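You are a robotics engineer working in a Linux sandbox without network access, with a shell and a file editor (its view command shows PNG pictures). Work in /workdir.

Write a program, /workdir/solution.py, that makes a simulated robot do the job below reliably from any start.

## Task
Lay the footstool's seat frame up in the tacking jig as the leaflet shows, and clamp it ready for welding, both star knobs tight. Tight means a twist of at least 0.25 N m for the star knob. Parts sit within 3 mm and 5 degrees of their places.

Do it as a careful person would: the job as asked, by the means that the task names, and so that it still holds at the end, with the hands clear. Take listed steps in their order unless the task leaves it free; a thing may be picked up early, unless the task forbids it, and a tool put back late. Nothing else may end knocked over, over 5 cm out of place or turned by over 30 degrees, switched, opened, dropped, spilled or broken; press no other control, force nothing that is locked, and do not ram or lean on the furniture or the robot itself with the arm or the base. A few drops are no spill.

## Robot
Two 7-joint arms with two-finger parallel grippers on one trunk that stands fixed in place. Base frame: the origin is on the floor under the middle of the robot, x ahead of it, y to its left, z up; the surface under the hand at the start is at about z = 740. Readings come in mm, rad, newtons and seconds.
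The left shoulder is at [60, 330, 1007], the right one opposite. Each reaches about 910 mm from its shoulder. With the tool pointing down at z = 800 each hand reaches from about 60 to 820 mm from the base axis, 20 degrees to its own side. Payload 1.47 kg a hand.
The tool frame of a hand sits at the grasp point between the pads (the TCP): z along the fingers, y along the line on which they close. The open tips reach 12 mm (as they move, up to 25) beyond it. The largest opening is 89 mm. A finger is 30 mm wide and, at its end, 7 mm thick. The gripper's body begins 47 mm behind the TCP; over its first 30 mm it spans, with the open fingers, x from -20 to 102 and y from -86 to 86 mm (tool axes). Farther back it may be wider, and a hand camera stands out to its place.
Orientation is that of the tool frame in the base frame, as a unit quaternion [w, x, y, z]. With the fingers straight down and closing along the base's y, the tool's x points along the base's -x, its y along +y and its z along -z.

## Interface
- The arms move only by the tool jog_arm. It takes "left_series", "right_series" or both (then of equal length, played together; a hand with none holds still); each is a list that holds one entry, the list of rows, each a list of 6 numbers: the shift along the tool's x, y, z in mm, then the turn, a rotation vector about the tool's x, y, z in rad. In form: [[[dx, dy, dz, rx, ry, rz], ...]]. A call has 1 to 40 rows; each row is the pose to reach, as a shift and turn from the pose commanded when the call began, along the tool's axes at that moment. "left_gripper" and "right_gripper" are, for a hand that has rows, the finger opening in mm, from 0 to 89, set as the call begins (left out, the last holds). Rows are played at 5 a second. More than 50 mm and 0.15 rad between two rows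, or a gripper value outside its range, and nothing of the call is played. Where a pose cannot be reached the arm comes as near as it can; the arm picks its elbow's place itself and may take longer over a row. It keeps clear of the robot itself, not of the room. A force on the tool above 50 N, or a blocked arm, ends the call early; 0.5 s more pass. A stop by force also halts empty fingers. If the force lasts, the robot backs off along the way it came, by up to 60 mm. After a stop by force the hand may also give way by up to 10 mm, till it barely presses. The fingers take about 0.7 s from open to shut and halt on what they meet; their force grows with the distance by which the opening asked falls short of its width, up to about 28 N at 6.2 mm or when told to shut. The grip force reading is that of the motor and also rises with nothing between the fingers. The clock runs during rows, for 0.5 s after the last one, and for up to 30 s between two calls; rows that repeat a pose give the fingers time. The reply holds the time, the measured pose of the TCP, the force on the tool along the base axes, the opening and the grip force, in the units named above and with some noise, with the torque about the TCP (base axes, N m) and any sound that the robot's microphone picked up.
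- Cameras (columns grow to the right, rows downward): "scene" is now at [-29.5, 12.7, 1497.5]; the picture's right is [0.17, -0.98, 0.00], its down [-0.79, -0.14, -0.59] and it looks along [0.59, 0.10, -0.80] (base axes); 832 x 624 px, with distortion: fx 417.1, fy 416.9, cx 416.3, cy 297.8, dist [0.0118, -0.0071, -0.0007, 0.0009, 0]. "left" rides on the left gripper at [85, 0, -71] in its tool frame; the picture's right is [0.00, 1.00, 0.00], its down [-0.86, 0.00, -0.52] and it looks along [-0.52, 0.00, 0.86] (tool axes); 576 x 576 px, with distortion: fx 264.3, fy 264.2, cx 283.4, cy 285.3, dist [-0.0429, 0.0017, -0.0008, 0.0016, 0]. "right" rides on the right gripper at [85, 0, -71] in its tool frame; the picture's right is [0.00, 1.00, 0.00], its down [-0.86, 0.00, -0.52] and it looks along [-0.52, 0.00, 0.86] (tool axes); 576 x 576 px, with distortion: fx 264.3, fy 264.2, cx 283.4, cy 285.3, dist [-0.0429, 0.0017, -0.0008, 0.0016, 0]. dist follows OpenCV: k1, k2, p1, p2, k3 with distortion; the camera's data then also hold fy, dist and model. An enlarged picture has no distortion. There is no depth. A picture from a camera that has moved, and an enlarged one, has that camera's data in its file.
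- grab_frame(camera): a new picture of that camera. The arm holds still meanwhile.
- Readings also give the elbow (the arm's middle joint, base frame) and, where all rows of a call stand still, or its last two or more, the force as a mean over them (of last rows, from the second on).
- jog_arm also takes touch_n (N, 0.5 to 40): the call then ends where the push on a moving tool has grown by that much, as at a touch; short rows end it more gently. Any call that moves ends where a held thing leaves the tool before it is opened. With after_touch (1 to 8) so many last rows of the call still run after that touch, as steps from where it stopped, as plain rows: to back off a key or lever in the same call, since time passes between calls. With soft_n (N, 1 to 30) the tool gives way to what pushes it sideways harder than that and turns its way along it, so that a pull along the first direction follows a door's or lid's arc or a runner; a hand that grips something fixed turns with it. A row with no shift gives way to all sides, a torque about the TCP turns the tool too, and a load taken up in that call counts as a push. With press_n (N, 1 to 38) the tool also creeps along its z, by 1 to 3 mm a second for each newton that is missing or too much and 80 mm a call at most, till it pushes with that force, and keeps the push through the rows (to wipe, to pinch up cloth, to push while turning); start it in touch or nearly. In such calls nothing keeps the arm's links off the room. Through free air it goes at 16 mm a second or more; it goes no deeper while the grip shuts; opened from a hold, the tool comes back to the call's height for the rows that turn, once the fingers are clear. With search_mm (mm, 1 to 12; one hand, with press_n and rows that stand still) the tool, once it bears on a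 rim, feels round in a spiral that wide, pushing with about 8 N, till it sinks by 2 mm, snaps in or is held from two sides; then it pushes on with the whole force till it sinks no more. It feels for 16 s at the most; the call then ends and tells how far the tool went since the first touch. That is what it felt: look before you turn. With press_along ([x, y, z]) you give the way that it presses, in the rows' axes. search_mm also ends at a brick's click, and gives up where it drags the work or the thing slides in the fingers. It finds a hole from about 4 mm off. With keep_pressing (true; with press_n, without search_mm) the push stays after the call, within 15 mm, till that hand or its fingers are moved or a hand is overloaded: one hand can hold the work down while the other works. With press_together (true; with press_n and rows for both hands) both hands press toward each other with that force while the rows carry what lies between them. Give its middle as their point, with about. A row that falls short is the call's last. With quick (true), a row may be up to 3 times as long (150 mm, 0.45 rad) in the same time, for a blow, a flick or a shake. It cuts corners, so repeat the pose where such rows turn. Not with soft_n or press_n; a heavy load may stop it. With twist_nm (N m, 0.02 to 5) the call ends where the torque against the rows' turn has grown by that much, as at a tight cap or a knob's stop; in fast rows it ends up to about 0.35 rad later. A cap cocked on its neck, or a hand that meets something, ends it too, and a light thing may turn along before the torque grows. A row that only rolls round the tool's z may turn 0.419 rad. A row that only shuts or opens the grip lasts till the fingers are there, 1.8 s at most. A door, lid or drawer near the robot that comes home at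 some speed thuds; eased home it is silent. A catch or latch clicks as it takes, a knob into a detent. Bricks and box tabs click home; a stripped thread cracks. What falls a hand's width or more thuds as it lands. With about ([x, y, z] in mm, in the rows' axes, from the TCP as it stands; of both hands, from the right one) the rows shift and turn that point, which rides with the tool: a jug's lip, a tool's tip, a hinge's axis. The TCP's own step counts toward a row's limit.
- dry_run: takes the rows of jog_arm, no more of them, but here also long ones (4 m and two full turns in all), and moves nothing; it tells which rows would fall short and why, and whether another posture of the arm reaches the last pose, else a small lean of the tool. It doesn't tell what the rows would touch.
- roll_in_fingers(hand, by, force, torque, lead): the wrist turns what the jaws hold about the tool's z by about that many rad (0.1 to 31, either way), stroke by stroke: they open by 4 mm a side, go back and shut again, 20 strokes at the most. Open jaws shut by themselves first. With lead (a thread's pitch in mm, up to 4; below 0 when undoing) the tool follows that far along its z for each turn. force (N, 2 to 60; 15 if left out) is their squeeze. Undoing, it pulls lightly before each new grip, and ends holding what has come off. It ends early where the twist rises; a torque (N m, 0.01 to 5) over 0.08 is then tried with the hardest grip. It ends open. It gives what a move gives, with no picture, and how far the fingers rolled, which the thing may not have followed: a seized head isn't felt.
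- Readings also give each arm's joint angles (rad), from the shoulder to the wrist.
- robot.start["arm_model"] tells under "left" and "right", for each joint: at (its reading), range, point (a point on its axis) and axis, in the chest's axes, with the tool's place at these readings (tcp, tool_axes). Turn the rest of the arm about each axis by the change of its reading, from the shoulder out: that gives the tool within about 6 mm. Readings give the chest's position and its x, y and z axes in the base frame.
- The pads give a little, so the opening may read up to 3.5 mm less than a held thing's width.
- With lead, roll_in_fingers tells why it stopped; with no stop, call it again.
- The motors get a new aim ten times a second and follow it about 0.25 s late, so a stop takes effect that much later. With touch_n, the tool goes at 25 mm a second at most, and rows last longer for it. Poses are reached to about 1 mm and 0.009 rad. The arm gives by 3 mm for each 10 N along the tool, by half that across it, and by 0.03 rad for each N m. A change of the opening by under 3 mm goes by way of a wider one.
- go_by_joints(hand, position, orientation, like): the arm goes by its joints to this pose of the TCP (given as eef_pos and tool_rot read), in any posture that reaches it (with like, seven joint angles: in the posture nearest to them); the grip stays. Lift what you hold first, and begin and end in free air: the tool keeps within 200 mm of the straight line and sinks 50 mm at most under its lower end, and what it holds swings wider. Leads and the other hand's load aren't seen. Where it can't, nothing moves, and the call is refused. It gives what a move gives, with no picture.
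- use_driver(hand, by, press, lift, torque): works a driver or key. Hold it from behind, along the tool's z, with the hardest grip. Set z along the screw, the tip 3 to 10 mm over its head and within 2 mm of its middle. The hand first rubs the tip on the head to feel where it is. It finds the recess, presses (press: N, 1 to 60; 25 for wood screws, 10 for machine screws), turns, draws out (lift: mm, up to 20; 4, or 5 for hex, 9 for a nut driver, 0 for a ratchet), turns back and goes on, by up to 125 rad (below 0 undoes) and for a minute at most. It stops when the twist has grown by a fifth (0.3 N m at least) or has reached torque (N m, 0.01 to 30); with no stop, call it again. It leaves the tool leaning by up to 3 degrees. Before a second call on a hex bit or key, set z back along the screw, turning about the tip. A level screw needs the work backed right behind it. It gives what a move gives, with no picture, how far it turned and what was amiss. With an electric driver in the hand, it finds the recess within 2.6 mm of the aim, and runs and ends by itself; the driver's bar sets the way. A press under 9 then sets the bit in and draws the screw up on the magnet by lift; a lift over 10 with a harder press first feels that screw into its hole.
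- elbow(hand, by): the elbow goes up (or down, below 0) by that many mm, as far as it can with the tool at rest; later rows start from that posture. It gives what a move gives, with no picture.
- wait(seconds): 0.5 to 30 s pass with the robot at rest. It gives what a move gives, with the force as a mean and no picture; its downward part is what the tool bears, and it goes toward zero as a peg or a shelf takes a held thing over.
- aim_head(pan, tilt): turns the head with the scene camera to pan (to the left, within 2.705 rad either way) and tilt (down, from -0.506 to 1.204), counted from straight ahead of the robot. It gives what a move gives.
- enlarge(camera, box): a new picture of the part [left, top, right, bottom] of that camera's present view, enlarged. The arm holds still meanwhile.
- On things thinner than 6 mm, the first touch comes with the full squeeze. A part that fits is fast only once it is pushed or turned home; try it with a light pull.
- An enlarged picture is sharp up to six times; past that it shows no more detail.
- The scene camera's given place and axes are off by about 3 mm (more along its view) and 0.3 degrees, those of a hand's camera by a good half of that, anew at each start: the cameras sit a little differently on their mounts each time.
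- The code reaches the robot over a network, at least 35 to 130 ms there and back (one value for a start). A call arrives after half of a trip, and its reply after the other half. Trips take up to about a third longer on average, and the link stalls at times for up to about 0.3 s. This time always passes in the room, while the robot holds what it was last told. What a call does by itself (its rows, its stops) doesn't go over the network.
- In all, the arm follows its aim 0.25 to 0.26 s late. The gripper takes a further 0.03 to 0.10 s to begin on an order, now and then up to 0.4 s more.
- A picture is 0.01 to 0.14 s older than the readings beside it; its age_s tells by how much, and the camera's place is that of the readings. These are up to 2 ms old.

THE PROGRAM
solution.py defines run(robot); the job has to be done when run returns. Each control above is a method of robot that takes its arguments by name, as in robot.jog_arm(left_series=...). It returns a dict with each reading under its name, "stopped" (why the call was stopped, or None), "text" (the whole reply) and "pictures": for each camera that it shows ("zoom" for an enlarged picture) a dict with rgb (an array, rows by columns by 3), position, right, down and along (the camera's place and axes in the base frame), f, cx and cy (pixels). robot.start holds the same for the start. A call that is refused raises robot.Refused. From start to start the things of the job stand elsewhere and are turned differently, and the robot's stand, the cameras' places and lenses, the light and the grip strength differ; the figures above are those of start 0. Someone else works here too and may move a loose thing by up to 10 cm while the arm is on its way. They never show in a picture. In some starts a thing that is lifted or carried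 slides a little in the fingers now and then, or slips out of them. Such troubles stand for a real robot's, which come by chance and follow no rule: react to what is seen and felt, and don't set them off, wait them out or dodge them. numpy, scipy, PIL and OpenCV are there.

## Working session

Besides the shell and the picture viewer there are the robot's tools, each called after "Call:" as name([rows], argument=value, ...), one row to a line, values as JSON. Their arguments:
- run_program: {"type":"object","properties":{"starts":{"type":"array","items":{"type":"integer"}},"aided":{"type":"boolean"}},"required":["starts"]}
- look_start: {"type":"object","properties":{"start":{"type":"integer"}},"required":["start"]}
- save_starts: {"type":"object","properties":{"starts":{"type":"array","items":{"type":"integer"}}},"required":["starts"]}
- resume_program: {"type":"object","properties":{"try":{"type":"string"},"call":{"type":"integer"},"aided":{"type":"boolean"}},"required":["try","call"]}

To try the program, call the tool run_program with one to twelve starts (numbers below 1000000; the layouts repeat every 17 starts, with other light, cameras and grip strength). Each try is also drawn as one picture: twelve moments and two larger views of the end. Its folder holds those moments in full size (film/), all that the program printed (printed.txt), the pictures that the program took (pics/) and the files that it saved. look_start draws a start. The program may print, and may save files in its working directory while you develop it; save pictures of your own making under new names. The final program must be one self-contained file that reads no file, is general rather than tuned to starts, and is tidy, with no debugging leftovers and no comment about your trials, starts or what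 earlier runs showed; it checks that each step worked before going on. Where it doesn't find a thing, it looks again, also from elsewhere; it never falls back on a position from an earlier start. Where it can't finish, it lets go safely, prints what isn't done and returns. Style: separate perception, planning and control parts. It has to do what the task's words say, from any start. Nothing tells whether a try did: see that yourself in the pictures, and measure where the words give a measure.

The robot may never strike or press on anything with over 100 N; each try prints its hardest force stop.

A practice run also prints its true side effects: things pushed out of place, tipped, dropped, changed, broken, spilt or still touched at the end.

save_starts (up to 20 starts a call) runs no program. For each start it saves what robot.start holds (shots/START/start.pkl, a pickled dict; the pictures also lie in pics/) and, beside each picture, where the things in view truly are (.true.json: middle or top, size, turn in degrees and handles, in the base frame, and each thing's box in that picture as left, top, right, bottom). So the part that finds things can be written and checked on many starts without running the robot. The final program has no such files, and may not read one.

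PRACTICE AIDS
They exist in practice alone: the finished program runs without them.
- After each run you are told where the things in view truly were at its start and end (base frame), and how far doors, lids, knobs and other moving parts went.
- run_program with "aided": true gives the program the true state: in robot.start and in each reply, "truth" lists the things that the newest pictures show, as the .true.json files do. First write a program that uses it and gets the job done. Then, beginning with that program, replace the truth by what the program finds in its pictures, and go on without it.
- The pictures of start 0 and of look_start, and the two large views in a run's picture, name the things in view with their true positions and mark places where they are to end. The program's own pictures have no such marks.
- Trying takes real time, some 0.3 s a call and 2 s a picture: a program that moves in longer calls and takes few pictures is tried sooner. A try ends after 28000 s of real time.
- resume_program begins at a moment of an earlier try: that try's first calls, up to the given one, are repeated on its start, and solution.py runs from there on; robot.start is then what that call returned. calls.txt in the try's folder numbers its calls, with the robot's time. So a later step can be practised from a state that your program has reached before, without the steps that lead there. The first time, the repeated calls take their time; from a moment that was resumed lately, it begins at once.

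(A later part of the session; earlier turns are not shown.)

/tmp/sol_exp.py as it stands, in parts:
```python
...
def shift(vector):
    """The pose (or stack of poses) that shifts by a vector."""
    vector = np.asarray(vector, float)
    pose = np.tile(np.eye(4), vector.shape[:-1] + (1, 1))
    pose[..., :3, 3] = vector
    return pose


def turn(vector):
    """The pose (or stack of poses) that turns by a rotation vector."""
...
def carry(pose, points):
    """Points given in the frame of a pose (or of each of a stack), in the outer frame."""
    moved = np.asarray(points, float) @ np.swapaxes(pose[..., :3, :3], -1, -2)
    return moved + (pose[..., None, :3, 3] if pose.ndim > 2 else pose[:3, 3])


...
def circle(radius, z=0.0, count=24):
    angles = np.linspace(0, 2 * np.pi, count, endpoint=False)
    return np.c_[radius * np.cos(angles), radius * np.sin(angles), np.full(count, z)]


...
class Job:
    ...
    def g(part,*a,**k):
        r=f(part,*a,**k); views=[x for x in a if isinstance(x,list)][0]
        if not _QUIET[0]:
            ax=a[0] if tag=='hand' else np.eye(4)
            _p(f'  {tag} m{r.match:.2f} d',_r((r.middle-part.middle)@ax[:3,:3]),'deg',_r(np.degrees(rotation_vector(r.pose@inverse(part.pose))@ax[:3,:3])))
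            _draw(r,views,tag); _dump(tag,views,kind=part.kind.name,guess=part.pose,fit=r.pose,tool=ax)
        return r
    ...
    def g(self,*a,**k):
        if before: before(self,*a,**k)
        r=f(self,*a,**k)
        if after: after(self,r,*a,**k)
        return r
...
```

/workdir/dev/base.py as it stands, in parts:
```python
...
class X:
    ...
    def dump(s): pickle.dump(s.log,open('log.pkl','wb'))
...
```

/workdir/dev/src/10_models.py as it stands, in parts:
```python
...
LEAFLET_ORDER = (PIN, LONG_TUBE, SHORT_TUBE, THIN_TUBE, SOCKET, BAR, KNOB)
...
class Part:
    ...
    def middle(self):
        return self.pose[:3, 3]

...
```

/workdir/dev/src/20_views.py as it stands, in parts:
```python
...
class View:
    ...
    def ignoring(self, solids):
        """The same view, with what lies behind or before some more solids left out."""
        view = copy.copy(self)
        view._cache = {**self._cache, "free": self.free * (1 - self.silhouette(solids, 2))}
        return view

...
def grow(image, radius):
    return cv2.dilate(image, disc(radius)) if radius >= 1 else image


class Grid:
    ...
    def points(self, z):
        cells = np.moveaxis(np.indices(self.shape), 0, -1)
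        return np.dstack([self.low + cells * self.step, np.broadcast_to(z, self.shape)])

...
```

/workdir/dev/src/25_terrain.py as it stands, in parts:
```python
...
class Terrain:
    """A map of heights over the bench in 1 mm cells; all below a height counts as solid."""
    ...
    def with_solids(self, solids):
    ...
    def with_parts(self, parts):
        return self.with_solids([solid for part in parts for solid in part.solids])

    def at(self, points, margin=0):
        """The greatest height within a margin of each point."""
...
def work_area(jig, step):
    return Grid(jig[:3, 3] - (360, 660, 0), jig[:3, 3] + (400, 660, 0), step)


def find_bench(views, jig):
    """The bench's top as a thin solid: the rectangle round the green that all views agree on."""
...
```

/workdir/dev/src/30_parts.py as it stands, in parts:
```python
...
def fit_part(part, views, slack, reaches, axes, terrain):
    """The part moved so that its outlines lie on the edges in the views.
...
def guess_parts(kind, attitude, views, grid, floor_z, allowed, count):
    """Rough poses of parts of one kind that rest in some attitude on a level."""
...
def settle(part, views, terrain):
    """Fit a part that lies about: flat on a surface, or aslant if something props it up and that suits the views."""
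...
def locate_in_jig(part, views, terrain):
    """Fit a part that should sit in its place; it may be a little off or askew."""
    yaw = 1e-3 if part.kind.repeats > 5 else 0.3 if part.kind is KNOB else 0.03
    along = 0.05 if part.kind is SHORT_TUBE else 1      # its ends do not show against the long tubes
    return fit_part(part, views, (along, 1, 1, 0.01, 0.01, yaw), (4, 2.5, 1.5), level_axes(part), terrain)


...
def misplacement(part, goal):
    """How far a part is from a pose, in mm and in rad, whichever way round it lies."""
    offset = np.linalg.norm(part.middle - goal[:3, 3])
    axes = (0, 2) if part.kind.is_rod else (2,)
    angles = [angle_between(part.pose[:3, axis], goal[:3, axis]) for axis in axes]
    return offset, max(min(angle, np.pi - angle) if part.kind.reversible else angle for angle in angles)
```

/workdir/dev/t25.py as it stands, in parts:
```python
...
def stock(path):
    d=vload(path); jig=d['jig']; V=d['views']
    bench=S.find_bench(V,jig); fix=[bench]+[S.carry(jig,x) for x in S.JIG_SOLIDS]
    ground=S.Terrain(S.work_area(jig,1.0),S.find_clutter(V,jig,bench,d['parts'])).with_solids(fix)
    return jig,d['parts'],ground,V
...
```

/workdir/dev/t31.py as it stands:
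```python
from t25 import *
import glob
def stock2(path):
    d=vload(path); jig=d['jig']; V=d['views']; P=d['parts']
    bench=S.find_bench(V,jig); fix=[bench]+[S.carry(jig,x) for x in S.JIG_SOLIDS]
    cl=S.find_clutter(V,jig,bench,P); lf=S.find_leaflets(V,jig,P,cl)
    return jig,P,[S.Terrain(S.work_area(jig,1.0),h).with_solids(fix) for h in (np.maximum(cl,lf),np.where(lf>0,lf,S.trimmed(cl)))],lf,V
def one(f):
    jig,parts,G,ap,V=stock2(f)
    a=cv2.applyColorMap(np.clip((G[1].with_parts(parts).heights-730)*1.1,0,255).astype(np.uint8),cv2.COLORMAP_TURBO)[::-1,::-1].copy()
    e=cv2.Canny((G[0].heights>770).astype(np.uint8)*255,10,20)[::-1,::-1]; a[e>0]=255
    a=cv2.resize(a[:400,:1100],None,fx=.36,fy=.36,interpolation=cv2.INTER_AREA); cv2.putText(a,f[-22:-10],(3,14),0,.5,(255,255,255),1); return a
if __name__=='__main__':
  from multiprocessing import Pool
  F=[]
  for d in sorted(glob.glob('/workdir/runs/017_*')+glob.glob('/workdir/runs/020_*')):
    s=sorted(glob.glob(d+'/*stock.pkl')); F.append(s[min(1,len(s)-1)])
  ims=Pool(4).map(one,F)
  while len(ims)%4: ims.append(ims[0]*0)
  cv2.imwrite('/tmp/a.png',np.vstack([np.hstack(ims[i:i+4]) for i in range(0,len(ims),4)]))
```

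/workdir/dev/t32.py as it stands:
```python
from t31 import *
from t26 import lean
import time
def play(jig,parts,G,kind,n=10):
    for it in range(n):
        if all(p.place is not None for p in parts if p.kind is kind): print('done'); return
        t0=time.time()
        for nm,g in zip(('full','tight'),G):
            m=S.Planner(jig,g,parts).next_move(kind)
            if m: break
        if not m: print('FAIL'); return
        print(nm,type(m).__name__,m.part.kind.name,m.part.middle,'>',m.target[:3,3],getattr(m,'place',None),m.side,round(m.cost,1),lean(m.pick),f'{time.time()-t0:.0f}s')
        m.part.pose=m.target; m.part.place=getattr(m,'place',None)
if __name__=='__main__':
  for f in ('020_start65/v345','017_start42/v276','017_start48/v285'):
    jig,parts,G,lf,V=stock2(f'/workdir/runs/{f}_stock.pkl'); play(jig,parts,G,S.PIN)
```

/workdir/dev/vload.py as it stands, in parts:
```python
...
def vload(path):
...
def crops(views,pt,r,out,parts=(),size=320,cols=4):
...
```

View /tmp/a.png

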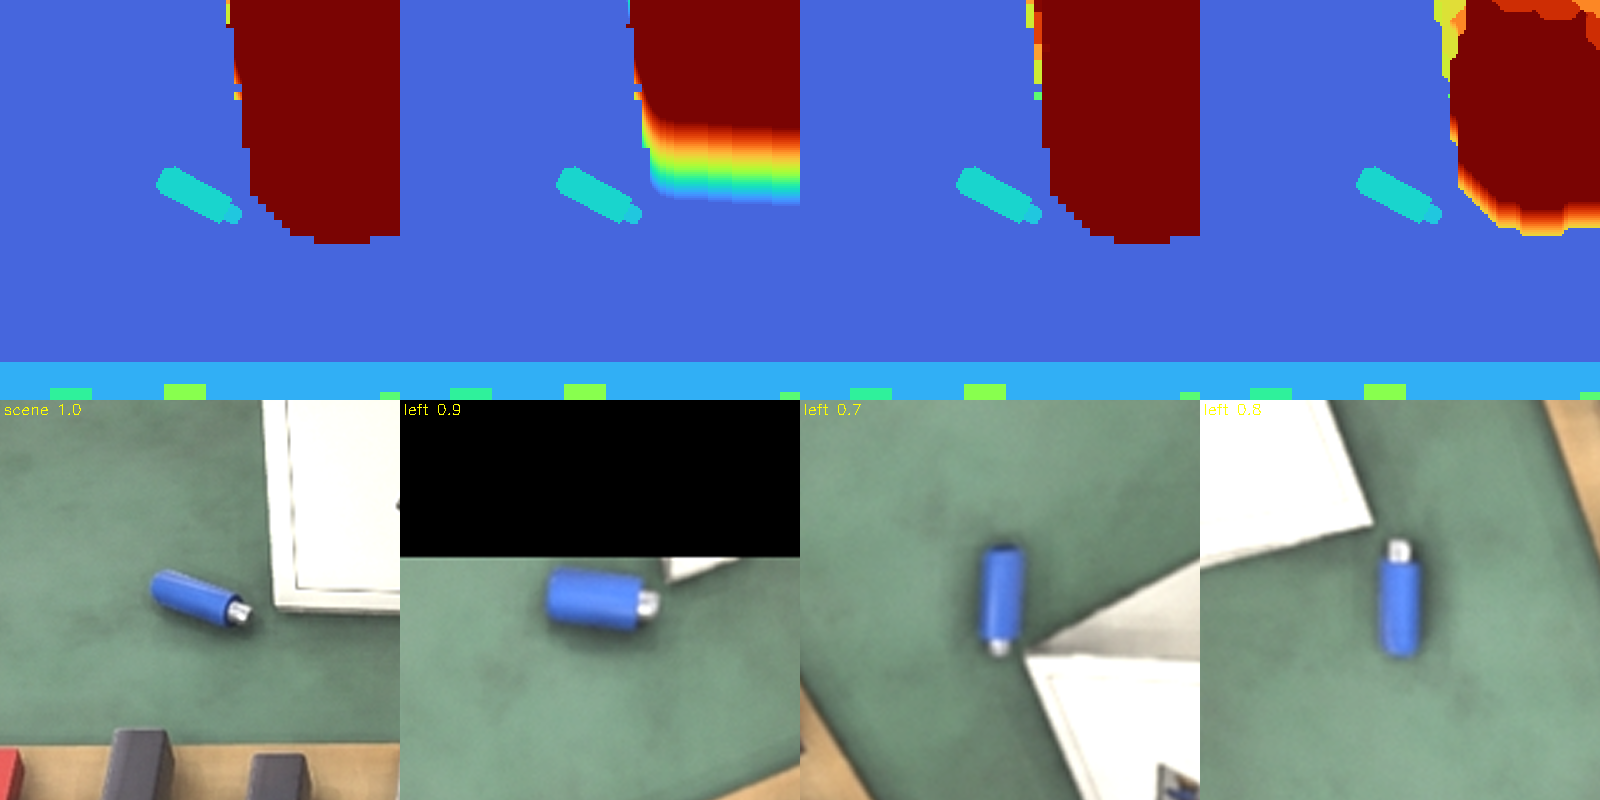

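```bash
cd /workdir/dev; cat > t33.py <<'E'
from t32 import *
for n in ('048','224','250'):
    d=vload(f'/workdir/runs/021_start66/v{n}_stock.pkl'); V=d['views']; jig=d['jig']
    bench=S.find_bench(V,jig); g=S.work_area(jig,1.0)
    ter=S.Terrain(g,np.zeros(g.shape,np.float32)).with_solids([bench]+[S.carry(jig,x) for x in S.JIG_SOLIDS])
    p=S.Part(S.SHORT_TUBE,S.shift((316,395,750))@S.turn(np.radians(-88)*S.Z))
    q=S.settle(p,V,ter); print(n,q.match,q.middle,bench[:,:2].round().tolist())
    print([(round(S.fit_part(q,[v],(.01,)*3+(1e-4,)*3,(1.5,),np.eye(4),ter).match,2)) for v in V])
    for z in (740,750):
      ground=ter.at(S.work_area(jig,2.5).points(0.)); borne=(np.abs(ground-z)<3).astype(np.uint8); al=S.grow(borne,8/2.5)*(ground<z+11)
      print(z,[(x[0].middle.round().tolist(),round(S.settle(x[0],V,ter).match,2)) for x in S.guess_parts(S.SHORT_TUBE,'upright',V,S.work_area(jig,2.5),z,al,5)])
    if n=='048': crops(V,q.middle,110,'/tmp/a.png',[],400,4)
E
python3 t33.py
```

```text
048 0.703184621983064 [316.9 395.2 750. ] [[300.0, -430.0], [940.0, -430.0], [940.0, 700.0], [300.0, 700.0]]
[0.94, 0.0, 0.55, 0.6, 0.53, 0.8, 0.8, 0.0, 0.0, 0.0, 0.0, 0.67]
740 [([320.0, 392.0, 750.0], 0.57), ([870.0, -438.0, 750.0], 0.29), ([673.0, -350.0, 750.0], -0.81), ([305.0, 467.0, 750.0], 0.02), ([785.0, 27.0, 750.0], 0.48)]
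750 [([435.0, -165.0, 760.0], 0.71), ([435.0, 245.0, 760.0], 0.7), ([575.0, 245.0, 760.0], 0.68), ([545.0, 312.0, 760.0], 0.88), ([575.0, -165.0, 760.0], 0.7)]
224 0.6613737549928673 [317.1 395.1 750. ] [[300.0, -430.0], [940.0, -430.0], [940.0, 700.0], [300.0, 700.0]]
[0.94, 0.0, 0.65, 0.6, 0.48, 0.68, 0.57, 0.0, 0.0, 0.0, 0.0, 0.56]
740 [([323.0, 392.0, 750.0], 0.36), ([293.0, 630.0, 750.0], 0.35), ([675.0, -348.0, 750.0], -0.5), ([870.0, -438.0, 750.0], 0.31), ([293.0, 477.0, 750.0], 0.14)]
750 [([333.0, 377.0, 760.0], 0.15), ([673.0, -345.0, 760.0], -0.49), ([363.0, 340.0, 760.0], -0.05), ([428.0, 325.0, 760.0], -1.22), ([668.0, -303.0, 760.0], -1.19)]
250 0.663419844727049 [316.8 395.3 750. ] [[300.0, -430.0], [940.0, -430.0], [940.0, 700.0], [300.0, 700.0]]
[0.95, 0.0, 0.67, 0.53, 0.52, 0.0, 0.5, 0.0, 0.0, 0.0, 0.0, 0.0]
740 [([323.0, 392.0, 750.0], 0.38), ([675.0, -348.0, 750.0], -0.51), ([873.0, -438.0, 750.0], 0.26), ([570.0, -438.0, 750.0], 0.31), ([308.0, 392.0, 750.0], 0.66)]
750 [([333.0, 390.0, 760.0], 0.15), ([673.0, -343.0, 760.0], -0.44), ([363.0, 340.0, 760.0], -0.01), ([655.0, -305.0, 760.0], -1.22), ([365.0, 355.0, 760.0], -0.08)]
```

View /tmp/a.png

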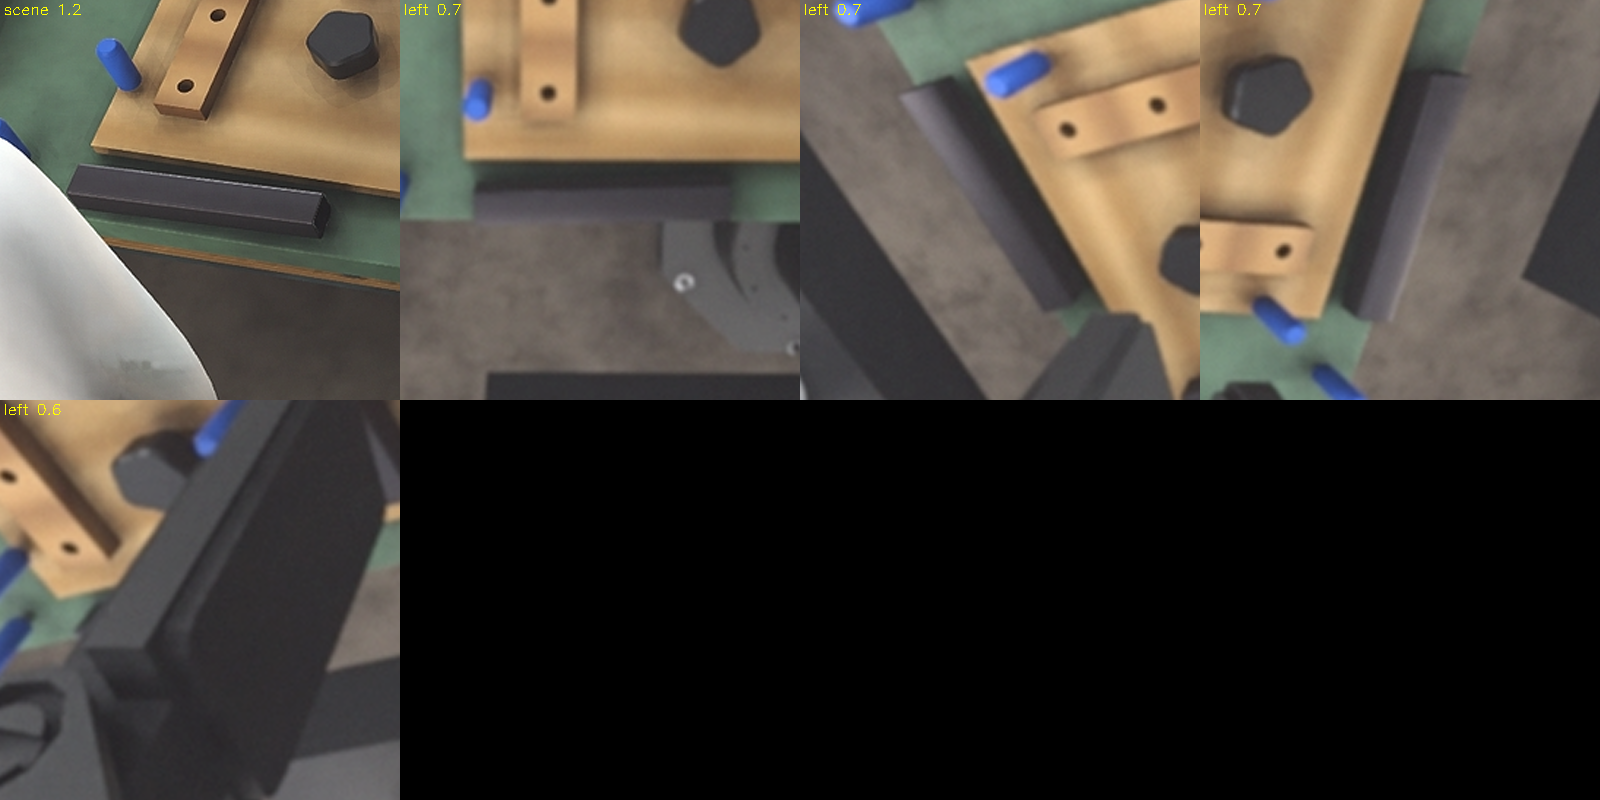

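```bash
cd /workdir/dev; ls ../runs/021_start68/d5[0-3]*; python3 - <<'E'
from vload import *
R='/workdir/runs/021_start68/'
d=vload(R+'v578_stock.pkl'); crops(d['views'],(620,190,790),110,'/tmp/b.png',[],400,4)
b=cv2.imread('/tmp/b.png')[:400]
a=np.hstack([cv2.imread(R+f)[:, :800] for f in ('d519_hand.jpg','d522_hand.jpg')])
c=cv2.imread(R+'d512_loose.jpg'); c=np.pad(c,((0,0),(0,1600-c.shape[1]),(0,0)))
cv2.imwrite('/tmp/a.png',np.vstack([c,a,b]))
E
```

```text
../runs/021_start68/d508_seat.jpg
../runs/021_start68/d512_loose.jpg
../runs/021_start68/d519_hand.jpg
../runs/021_start68/d522_hand.jpg
```

View /tmp/a.png

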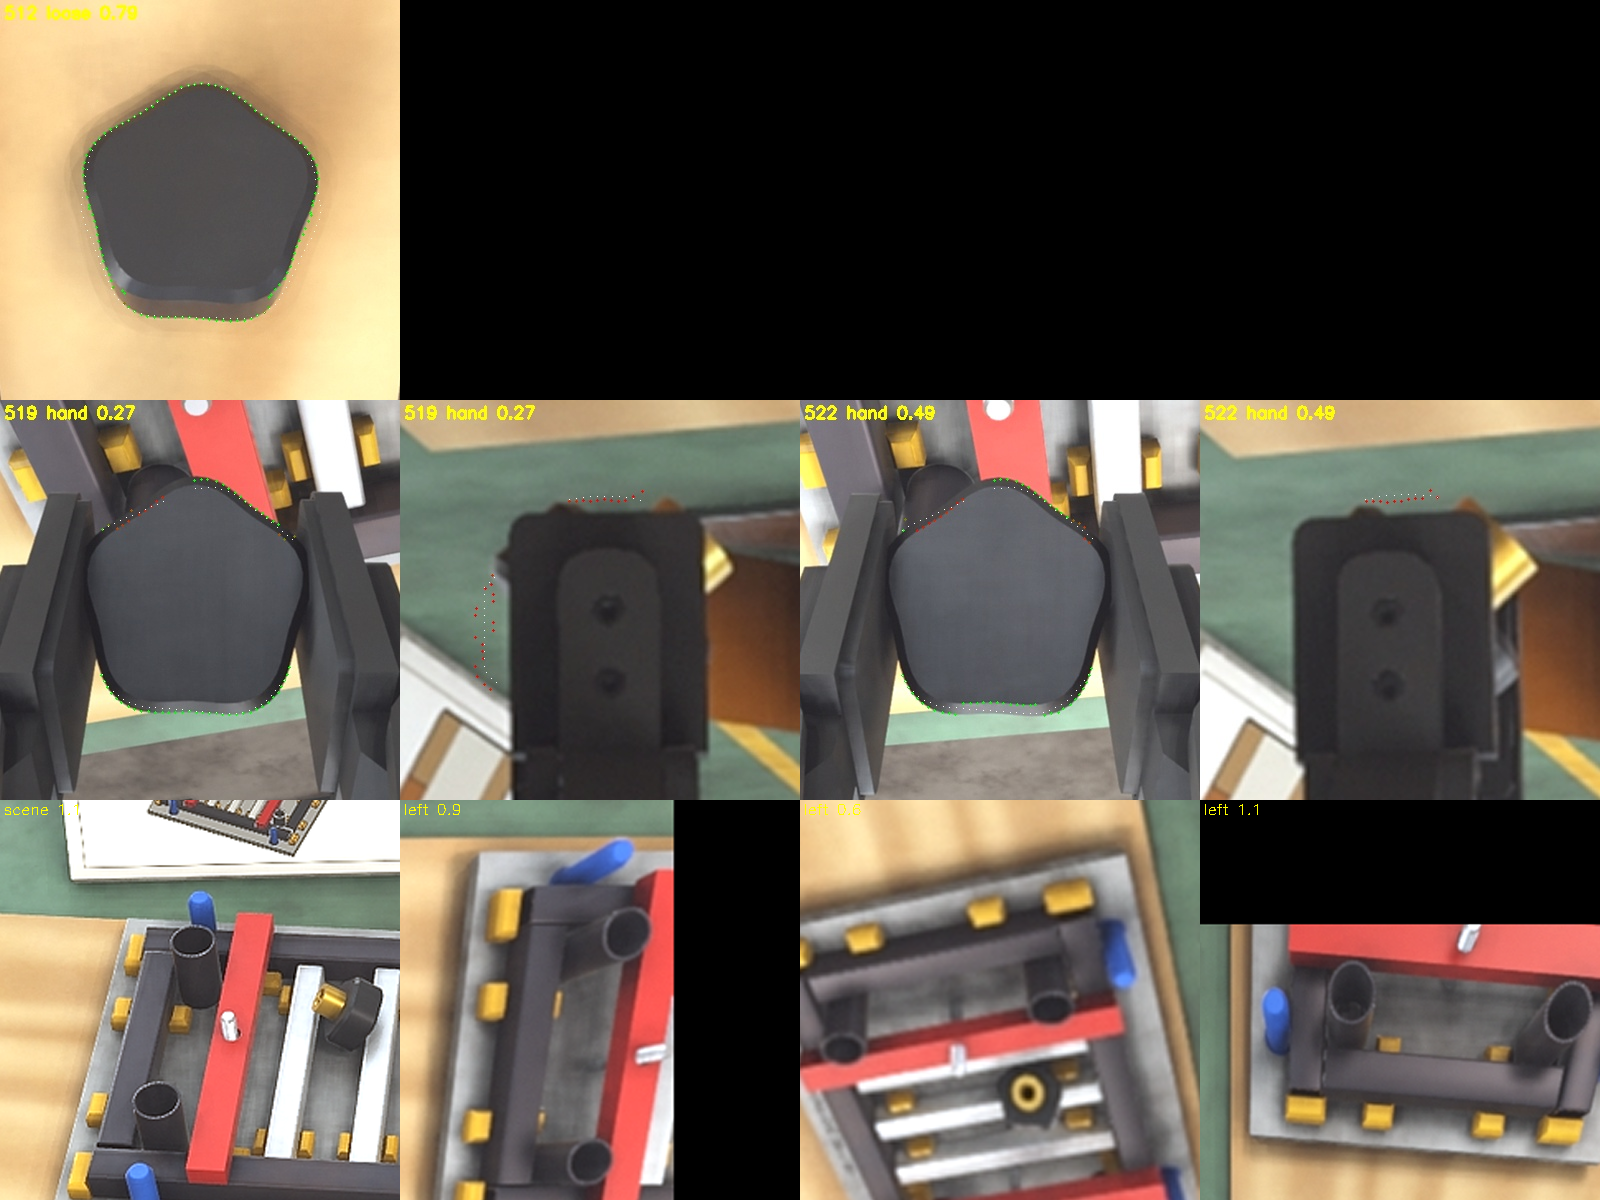

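```bash
cd /workdir; python3 - <<'E'
import glob,re,collections,numpy as np
H=collections.defaultdict(list); Sx=collections.defaultdict(list)
for f in sorted(glob.glob('runs/02[01]_*/log.txt')):
    k=None
    for l in open(f):
        m=re.search(r'MOVE (\w+ \w+)',l)
        if m: k=m.group(1)
        m=re.search(r'\[(\d+) .* (hand|seat) m(-?[\d.]+) d \[(.*?)\] deg \[(.*?)\]',l)
        if m: (H if m.group(2)=='hand' else Sx)[k].append((float(m.group(3)),f[5:16],m.group(1),m.group(4),m.group(5)))
for nm,D in (('hand',H),('seat',Sx)):
    for k,v in D.items():
        a=np.array([x[0] for x in v]); print(nm,k,len(a),np.percentile(a,[2,10,50]).round(2),[(x[0],x[1][2]+x[1][-2:],x[2]) for x in sorted(v)[:5]])
E
cd dev; cat > t34.py <<'E'
from vload import *
import glob
from multiprocessing import Pool
def one(f):
    d=vload(f); V=d['views']; jig=d['jig']; P=d['parts']; out=[]
    g=S.work_area(jig,1.0); bare=S.Terrain(g,np.zeros(g.shape,np.float32)).with_solids([S.find_bench(V,jig)]+[S.carry(jig,x) for x in S.JIG_SOLIDS])
    rings=[S.carry(jig,h+S.circle(S.RING_RADIUS+1.5)) for h in S.HOLES]; VP=[v.ignoring(rings) for v in V]
    for k in S.LEAFLET_ORDER[:-1]:
        for i,pl in enumerate(k.places):
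            p=[q for q in P if q.kind is k and q.place==i]; there=bool(p); p=p[0] if p else S.Part(k,jig@pl,1,i)
            s=S.locate_in_jig(p,VP if k is S.PIN else V,bare.with_parts([q for q in P if q is not p]))
            out.append((k.name,there,s.match,*(s.middle-(jig@pl)[:3,3]),np.degrees(S.misplacement(s,jig@pl)[1]),f[14:30],i))
    return out
if __name__=='__main__':
    F=sorted(glob.glob('/workdir/runs/02[01]_*/*stock.pkl')); F=[f for f in F if '_start66' not in f and 'v04' not in f]
    R=sum(Pool(2).map(one,F),[]); pickle.dump(R,open('/tmp/seat.pkl','wb'))
    for k in S.LEAFLET_ORDER[:-1]:
        for t in (True,False):
            r=[x for x in R if x[0]==k.name and x[1]==t]; a=np.array([x[2:7] for x in r])
            ok=(a[:,0]>.35)&(np.linalg.norm(a[:,1:4],axis=1)<2.7)&(a[:,4]<4)
            print(k.name,t,len(r),'m',np.percentile(a[:,0],[0,2,50,98,100]).round(2),'seated',ok.sum())
            if t:
                for x,o in zip(r,ok):
                    if not o: print('    ',np.round(x[2:7],1),x[7:])
E
OMP_NUM_THREADS=1 python3 t34.py
```

```text
hand stop pin 121 [0.5  0.63 0.79] [(0.13, '048', '83'), (0.4, '174', '87'), (0.5, '048', '123'), (0.51, '061', '66'), (0.53, '177', '112')]
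hand long tube 46 [0.91 0.94 0.97] [(0.87, '179', '146'), (0.91, '171', '247'), (0.93, '061', '192'), (0.94, '176', '224'), (0.94, '177', '151')]
hand short tube 45 [0.71 0.77 0.86] [(0.7, '175', '183'), (0.71, '060', '214'), (0.74, '061', '232'), (0.77, '063', '211'), (0.77, '064', '229')]
hand thin tube 68 [0.69 0.8  0.9 ] [(0.66, '170', '251'), (0.69, '171', '332'), (0.7, '054', '322'), (0.73, '061', '252'), (0.74, '064', '264')]
hand leg socket 93 [0.71 0.79 0.86] [(0.56, '170', '346'), (0.69, '061', '310'), (0.71, '177', '348'), (0.74, '173', '337'), (0.76, '052', '403')]
hand clamp bar 44 [0.99 0.99 1.  ] [(0.99, '057', '371'), (0.99, '168', '454'), (0.99, '169', '405'), (0.99, '175', '370'), (0.99, '176', '507')]
hand star knob 73 [0.49 0.69 0.84] [(0.27, '168', '519'), (0.49, '168', '522'), (0.5, '176', '619'), (0.57, '176', '75'), (0.57, '176', '78')]
seat stop pin 98 [0.71 1.   1.  ] [(-0.72, '065', '176'), (-0.56, '065', '264'), (0.79, '176', '188'), (0.9, '042', '164'), (0.92, '064', '113')]
seat long tube 46 [0.43 0.52 0.64] [(0.38, '167', '181'), (0.44, '166', '161'), (0.45, '054', '157'), (0.46, '042', '249'), (0.51, '173', '150')]
seat short tube 45 [0.42 0.5  0.59] [(0.39, '173', '212'), (0.42, '166', '196'), (0.43, '179', '237'), (0.49, '057', '225'), (0.5, '061', '221')]
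seat thin tube 66 [0.81 0.85 0.9 ] [(0.77, '176', '368'), (0.8, '061', '277'), (0.84, '042', '377'), (0.84, '055', '251'), (0.85, '042', '417')]
seat leg socket 87 [0.51 0.54 0.67] [(0.49, '168', '421'), (0.5, '167', '431'), (0.51, '052', '390'), (0.51, '171', '411'), (0.51, '173', '306')]
seat clamp bar 42 [0.94 0.97 0.99] [(0.9, '061', '420'), (0.95, '168', '484'), (0.96, '057', '381'), (0.96, '177', '434'), (0.97, '055', '395')]
seat star knob 40 [0.54 0.61 0.77] [(0.5, '167', '536'), (0.55, '169', '477'), (0.56, '170', '490'), (0.58, '060', '501'), (0.61, '057', '443')]
stop pin True 277 m [-0.47  0.97  1.    1.    1.  ] seated 274
     [-0.5  0.3  0.1  0.2  0. ] ('020_start59/v271', 3)
     [-0.1  0.3  0.3 -0.1  0. ] ('020_start65/v204', 0)
     [-0.   1.5  0.7  0.4  0.2] ('020_start65/v293', 2)
stop pin False 27 m [-0.39 -0.38 -0.13  0.07  0.14] seated 0
long tube True 123 m [0.62 0.64 0.74 0.85 0.85] seated 123
long tube False 29 m [-0.38 -0.37 -0.22 -0.08 -0.06] seated 0
short tube True 112 m [0.33 0.35 0.47 0.55 0.56] seated 111
     [ 0.3 -0.  -0.4 -0.5  0.2] ('020_start61/v527', 0)
short tube False 40 m [-0.11 -0.1   0.02  0.2   0.25] seated 0
thin tube True 152 m [0.87 0.89 0.99 1.   1.  ] seated 152
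thin tube False 76 m [-0.83 -0.79 -0.    0.11  0.12] seated 0
leg socket True 182 m [0.32 0.34 0.47 0.62 0.66] seated 178
     [ 0.3 -0.1  1.1 -0.4  0.1] ('020_start54/v534', 2)
     [ 0.3 -0.   1.3 -0.5  0. ] ('020_start54/v612', 2)
     [ 0.3  0.6  1.6 -1.3  0.2] ('020_start57/v471', 2)
     [ 0.3 -0.1  1.2 -0.6  0.2] ('021_start73/v455', 2)
leg socket False 122 m [-0.03 -0.    0.14  0.25  0.28] seated 0
clamp bar True 76 m [0.89 0.92 0.98 1.   1.  ] seated 76
clamp bar False 76 m [-0.66 -0.6  -0.38 -0.08 -0.07] seated 0
```

```bash
cd /workdir && wc -l dev/src/*.py && cat dev/src/30_parts.py
```

```text
   107 dev/src/00_head.py
   165 dev/src/10_models.py
   282 dev/src/20_views.py
   128 dev/src/25_terrain.py
   297 dev/src/30_parts.py
   106 dev/src/40_kin.py
   560 dev/src/50_plan.py
   206 dev/src/60_control.py
   408 dev/src/70_job.py
  2259 total


# =============================================================================
# Perception: parts
# =============================================================================

GOOD_MATCH, FAIR_MATCH = 0.65, 0.45
CONTRASTS = np.array([[0.33, 0.33, 0.33], [1.0, 0, -1.0], [-1.6, 3.2, -1.6]], np.float32)


def outline(view, part, spacing):
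    """Points along a part's outline in a view: where they are, outward normals, and their piece."""
    hulls, found = [], []
    for index, (solid, _) in enumerate(part.kind.looks):
        solid = carry(part.pose, solid)
        pixels = view.project(solid)
        first = cv2.convexHull(pixels.astype(np.float32), returnPoints=False)[:, 0]
        second = np.roll(first, -1)
        sides = pixels[second] - pixels[first]
        lengths = np.linalg.norm(sides, axis=1)
        ends = np.cumsum(lengths)
        along = np.arange(spacing / 2, ends[-1], spacing)
        side = np.searchsorted(ends, along)
        share = ((ends[side] - along) / lengths[side])[:, None]
        normals = unit(sides)[:, ::-1] * (1, -1)
        hulls.append((normals, np.sum(normals * pixels[first], axis=1)))
        found.append((share * solid[first[side]] + (1 - share) * solid[second[side]],
                      normals[side], np.full(len(side), index)))
    points, normals, pieces = map(np.concatenate, zip(*found))
    pixels, keep = view.project(points), np.ones(len(points), bool)
    for index, (faces, offsets) in enumerate(hulls):
        keep &= (pieces == index) | ((pixels @ faces.T - offsets).max(1) > 1.5)
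    if part.kind.face:      # a face's long edges count only where no side shows beyond them
        beyond = (view.project(part.solids[0]) @ normals.T).max(0) - np.sum(normals * pixels, axis=1)
        at_end = np.abs((points - part.middle) @ part.pose[:3, 0]) > part.kind.half[0] - 0.1
        keep &= at_end | (beyond < 2.5 * view.pixels_per_mm(part.middle))
    return points[keep], normals[keep], pieces[keep]


@dataclass
class Edges:
    """The edges that one view shows near a part's outline."""
    points: np.ndarray      # on the model
    planes: np.ndarray      # normals of the planes through the eye and the outline
    gaps: np.ndarray        # from the model out to the edge, in mm
    strength: np.ndarray    # how much they look like the part's edges
    hollow: np.ndarray      # where the part's colour is missing inside the outline
    noise: float            # in mm


def find_edges(view, part, reach, terrain=None):
    """Look across the outline, so many mm each way, for where the part's colour ends; or None."""
    scale = view.pixels_per_mm(part.middle)
    corners = view.project(carry(part.pose, part.kind.corners))
    if (not 0.3 < scale < 25 or np.ptp(corners, axis=0).max() > 2e4
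            or (corners.max(0) < 0).any() or (corners.min(0) > view.size).any()):
        return None
    points, normals, pieces = outline(view, part, max(2.0, (2.5 if part.kind.is_rod else 1.2) * scale))
    if not len(points):
        return None
    stride = max(0.5, reach * scale / 24)
    margin = int(np.ceil(max(2.0, 0.7 * scale) / stride))
    count = int(np.ceil(max(reach * scale, 1.5) / stride))
    offsets = np.arange(-count - margin, count + margin + 1) * stride
    pixels = view.project(points)[:, None] + normals[:, None] * offsets[:, None]
    free = sample(view.free, pixels) > 0
    seen = free[:, count:count + 2 * margin + 1].all(1)
    if terrain is not None:
        seen &= ~terrain.hides(points, view.eye)
    if seen.sum() < 3:
        return None
    points, normals, pieces, pixels, free = (a[seen] for a in (points, normals, pieces, pixels, free))
    colours = sample(view.smooth, pixels)
    likeness, colours = sort_colours(colours), colours @ CONTRASTS.T
    like = np.choose(pieces[:, None], [likeness[colour] for _, colour in part.kind.looks])
    glare = likeness["steel"]
    inner, outer = slice(0, -2 * margin), slice(2 * margin, None)
    slope = np.linalg.norm(np.gradient(colours, axis=1), axis=2)[:, margin:-margin] / stride
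    contrast = np.linalg.norm(colours[:, outer] - colours[:, inner], axis=2) \
        / (colours[:, outer, 0] + colours[:, inner, 0] + 20)
    fitness = np.clip(0.1 + like[:, inner] - 0.75 * like[:, outer], 0, 1) * ramp(contrast, 0, 0.25)
    score = np.sqrt(slope) * fitness * (free[:, inner] & free[:, outer])
    score *= 1 - 0.3 * np.linspace(-1, 1, score.shape[1]) ** 2
    rows, best = np.arange(len(points)), score.argmax(1).clip(1, score.shape[1] - 2)
    before, top, after = (slope[rows, best + step] for step in (-1, 0, 1))
    nudge = np.clip((after - before) / 2 / np.maximum(2 * top - before - after, 1e-3), -1, 1)
    local = (points - view.eye) @ view.pose[:3, :3]
    planes = np.c_[normals, -np.sum(normals * local[:, :2], axis=1) / local[:, 2]]
    gaps = (best + nudge - count) * stride * local[:, 2] / view.focal / np.linalg.norm(planes, axis=1)
    return Edges(points, unit(planes) @ view.pose[:3, :3].T, gaps, ramp(fitness[rows, best], 0.05, 0.4),
                 (np.maximum(like, glare)[:, :count + margin].max(1) < 0.15) & (pieces == 0),
                 0.15 + 0.4 / scale + (0.25 if view.tool is None else 0))


def fit_part(part, views, slack, reaches, axes, terrain):
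    """The part moved so that its outlines lie on the edges in the views.

    slack tells how freely it may shift along and turn about the given axes.
    """
    basis = np.kron(np.eye(2), axes[:3, :3]) * np.asarray(slack, float)
    state, fitted = np.zeros(6), replace(part)
    for reach in reaches:
        found = [edges for view in views if (edges := find_edges(view, fitted, reach, terrain))]
        if not found:
            return replace(part, match=0.0)
        points, planes, gaps, strength = (np.concatenate([getattr(edges, name) for edges in found])
                                          for name in ("points", "planes", "gaps", "strength"))
        noise = np.concatenate([np.full(len(edges.gaps), edges.noise) for edges in found])
        slopes = np.c_[planes, np.cross(points - fitted.middle, planes)] @ basis
        step = np.zeros(6)
        for tolerance in (reach, reach / 2, reach / 4, reach / 6):
            weights = strength / (4 * noise ** 2) \
                / (1 + ((gaps - slopes @ step) / (tolerance + noise)) ** 2) ** 2
            step = np.linalg.solve(slopes.T * weights @ slopes + np.eye(6),
                                   slopes.T @ (weights * gaps) - state)
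        state += step
        move = basis @ state
        fitted.pose = shift(part.middle + move[:3]) @ turn(move[3:]) @ shift(-part.middle) @ part.pose
    fitted.match = rate_match(fitted, found, gaps - slopes @ step)
    return fitted


def rate_match(part, found, misfits):
    """How well the edges bear a part out.  Of many views, the worst is taken to be blocked."""
    votes = [edges.strength * ramp(np.abs(misfit) - edges.noise, 1.3, 0.4) - 1.5 * edges.hollow
             for edges, misfit in zip(found, np.split(misfits, np.cumsum([len(e.gaps) for e in found])))]
    order = np.argsort([vote.mean() for vote in votes])[len(found) > 2:]
    votes = np.concatenate([votes[index] for index in order])
    ends = np.abs(np.vstack([found[index].planes for index in order]) @ part.pose[:3, 0]) > 0.3
    if part.kind.is_rod and ends.any():
        return float(0.6 * votes.mean() + 0.4 * votes[ends].mean())
    return float(votes.mean())


def colour_slice(views, grid, z, colour):
    """Where on a level all views agree that they see a colour."""
    seen = [view.level(view.free, grid, z) for view in views]
    votes = sum(view.level(view.likeness(colour), grid, z) * mask for view, mask in zip(views, seen))
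    count = sum(seen)
    return (votes / np.maximum(count, 1)).astype(np.float32) ** 2 * (count >= min(2, len(views)))


def guess_parts(kind, attitude, views, grid, floor_z, allowed, count):
    """Rough poses of parts of one kind that rest in some attitude on a level."""
    (solid, colour), rest = kind.looks[0], ATTITUDES[attitude]
    z = floor_z - carry(rest, kind.corners)[:, 2].min()
    evidence = colour_slice(views, grid, z + carry(rest, solid)[:, 2].mean(), colour)
    if (evidence * allowed).max() < 0.3:
        return []
    radius = grid.step * np.ceil((np.linalg.norm(kind.half) + 12) / grid.step)
    patch = Grid((-radius, -radius), (radius, radius), grid.step)
    if kind.is_rod:
        yaws = np.arange(0, np.pi, 8 / kind.half[0])
    else:
        yaws = np.arange(0, np.pi, np.pi / 12) if attitude == LYING else np.zeros(1)
    centred = carry(rest, solid - solid.mean(0))
    best, best_yaw = np.zeros(grid.shape, np.float32), np.zeros(grid.shape)
    for yaw in yaws:
        inside = patch.footprint(carry(turn(yaw * Z), centred))
        around = grow(inside, 10 / grid.step) - grow(inside, 3 / grid.step)
        score = cv2.filter2D(evidence, -1, inside / inside.sum() - around / around.sum(),
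                             borderType=cv2.BORDER_CONSTANT) * allowed
        best_yaw[score > best] = yaw
        best = np.maximum(best, score)
    guesses = []
    while len(guesses) < count and best.max() > 0.2:
        cell = np.unravel_index(best.argmax(), best.shape)
        middle = np.r_[grid.place(cell), z]
        if attitude == LYING:
            turns = [0] if kind.reversible else [0, np.pi]
        else:
            turns = np.arange(3) * 2 * np.pi / 15 if kind is KNOB else [0]
        poses = [turn((best_yaw[cell] + extra) * Z) @ rest for extra in turns]
        guesses.append([Part(kind, shift(middle - carry(pose, solid.mean(0)) * (1, 1, 0)) @ pose)
                        for pose in poses])
        best[grow(grid.footprint(guesses[-1][0].solids[0]), 4 / grid.step) > 0] = 0
    return guesses


def level_axes(part):
    """Upright axes with y across the part."""
    return turn(heading(part.resting_frame[:3, 0]) * Z)


def shows_yaw(part):
    return part.kind.repeats <= 5 or part.attitude == LYING


def rate_way_up(knob, views):
    """How well the views agree that a standing knob has its brass boss on top, or underneath."""
    top = knob.middle + circle(6.5, KNOB.half[2])[None]
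    brass = [view.sample(view.likeness("brass"), top).mean() for view in views
             if view.sample(view.free, top).all()]
    share = ramp(np.median(brass), 0.1, 0.6) if brass else 0.0
    return share if knob.attitude == INVERTED else 1 - share


def settle(part, views, terrain):
    """Fit a part that lies about: flat on a surface, or aslant if something props it up and that suits the views."""
    axes = level_axes(part)
    yaw = 0.2 if shows_yaw(part) else 1e-3
    flat = fit_part(part, views, (5, 5, 0.05, 1e-3, 1e-3, yaw), (6, 4, 2.5, 1.5), axes, terrain)
    if part.kind is KNOB and part.attitude != LYING:
        flat.match *= 0.5 + 0.5 * rate_way_up(flat, views)
    propped = np.ptp(terrain.at(carry(flat.pose, skin([part.kind.corners], 8.0)), 3)) > 3
    if 0.2 < flat.match < 0.93 and propped and (part.kind.is_rod or part.attitude == LYING):
        aslant = fit_part(flat, views, (5, 5, 4, 1e-3, 0.1, yaw), (6, 4, 3, 2, 1.5), axes, terrain)
        if aslant.match > flat.match + 0.06:
            return aslant
    return flat


def overlap(a, b):
    """Whether two parts would take up the same room."""
    inner = [carry(part.pose, 0.8 * part.kind.pieces[0][0]) for part in (a, b)]
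    if inner[0][:, 2].min() > inner[1][:, 2].max() or inner[1][:, 2].min() > inner[0][:, 2].max():
        return False
    hulls = [cv2.convexHull(points[:, :2].astype(np.float32)) for points in inner]
    return cv2.intersectConvexConvex(*hulls)[0] > 0


def find_parts(wanted, views, bare, grid, known=(), least_match=GOOD_MATCH):
    """Search a grid for parts besides the known ones; wanted tells how many of each kind at the most."""
    levels = [BENCH_Z, BOARD_Z, PLATE_Z]
    if known:       # a part that was dropped may rest on the stops or on other parts
        levels += [BOARD_Z + 20, PLATE_Z + STOP_HEIGHT, PLATE_Z + 20, PLATE_Z + 32]
    found = []
    for kind in sorted(wanted, key=lambda kind: -kind.half[0]):
        terrain = bare.with_parts([*known, *found])
        ground = terrain.at(grid.points(0.0))
        candidates = []
        for floor_z in levels:
            borne = (np.abs(ground - floor_z) < 3).astype(np.uint8)
            reach = kind.half[0] / 2 if known and kind.is_rod else 8
            allowed = grow(borne, reach / grid.step) * (ground < floor_z + 11)
            for attitude in kind.attitudes:
                for variants in guess_parts(kind, attitude, views, grid, floor_z, allowed, wanted[kind] + 3):
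                    candidates.append(max((settle(guess, views, terrain) for guess in variants),
                                          key=lambda part: part.match))
        for part in sorted(candidates, key=lambda part: -part.match):
            if (part.match > least_match and not any(overlap(part, other) for other in [*known, *found])
                    and sum(other.kind is kind for other in found) < wanted[kind]):
                found.append(part)
    return found


def relocate(part, views, terrain):
    """Fit anew a part that is taken to rest where it was last seen."""
    yaw = 0.01 if part.kind.is_rod else 0.1 if shows_yaw(part) else 1e-3
    return fit_part(part, views, (1.0, 1.0, 0.05, 1e-3, 1e-3, yaw), (4, 2.5, 1.5), level_axes(part), terrain)


def locate_in_hand(part, tool, views, terrain):
    """Fit a held part; it may have slid or pitched between the pads, and a knob may have spun."""
    across = tool[:3, 1]
    forward = unit(np.cross(across, part.pose[:3, 2]))
    axes = np.column_stack([forward, across, np.cross(forward, across)])
    spun = 0.15 if part.kind is KNOB else 0.002
    firm = fit_part(part, views, (0.3, 0.1, 0.3, 0.002, 0.005, spun), (2, 1.5), axes, terrain)
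    offsets = [(0, 0), (0, -9), (0, -18), (12, -4), (-12, -4), (24, 0), (-24, 0), (0, 9)]
    slips = [shift(axes[:, ::2] @ offset) for offset in offsets]
    if part.kind.is_rod and firm.match < 0.6:
        pad = carry(tool, (0, 0, tip_reach(part.kind.width) - 8))
        for step in np.outer(np.arange(1, 8), (1, -1)).ravel():
            slips += [shift(forward * (12 * step + 24 * np.sign(step))),
                      shift(pad) @ turn(0.12 * step * across) @ shift(-pad)]
    best, to_beat = firm, firm.match + 0.1
    for slip in slips:
        if to_beat < 1:
            slid = fit_part(replace(part, pose=slip @ part.pose), views, (3, 0.1, 3, 0.002, 0.1, spun),
                            (8, 5, 3, 2, 1.5), axes, terrain)
            merit = slid.match - np.dot((0.002, 0.4), misplacement(slid, part.pose))
            if merit > to_beat:
                best, to_beat = slid, merit + 0.05
        to_beat = max(to_beat, 0.45)
    return best


def locate_in_jig(part, views, terrain):
    """Fit a part that should sit in its place; it may be a little off or askew."""
    yaw = 1e-3 if part.kind.repeats > 5 else 0.3 if part.kind is KNOB else 0.03
    along = 0.05 if part.kind is SHORT_TUBE else 1      # its ends do not show against the long tubes
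    return fit_part(part, views, (along, 1, 1, 0.01, 0.01, yaw), (4, 2.5, 1.5), level_axes(part), terrain)


def locate_on_stud(knob, views, terrain):
    """Fit a knob that may stand anywhere on the thread above its place."""
    guesses = [replace(knob, pose=shift(rise * Z) @ knob.pose) for rise in (0, 4, 8, 12)]
    return max((locate_in_jig(guess, views, terrain) for guess in guesses), key=lambda part: part.match)


def misplacement(part, goal):
    """How far a part is from a pose, in mm and in rad, whichever way round it lies."""
    offset = np.linalg.norm(part.middle - goal[:3, 3])
    axes = (0, 2) if part.kind.is_rod else (2,)
    angles = [angle_between(part.pose[:3, axis], goal[:3, axis]) for axis in axes]
    return offset, max(min(angle, np.pi - angle) if part.kind.reversible else angle for angle in angles)
```

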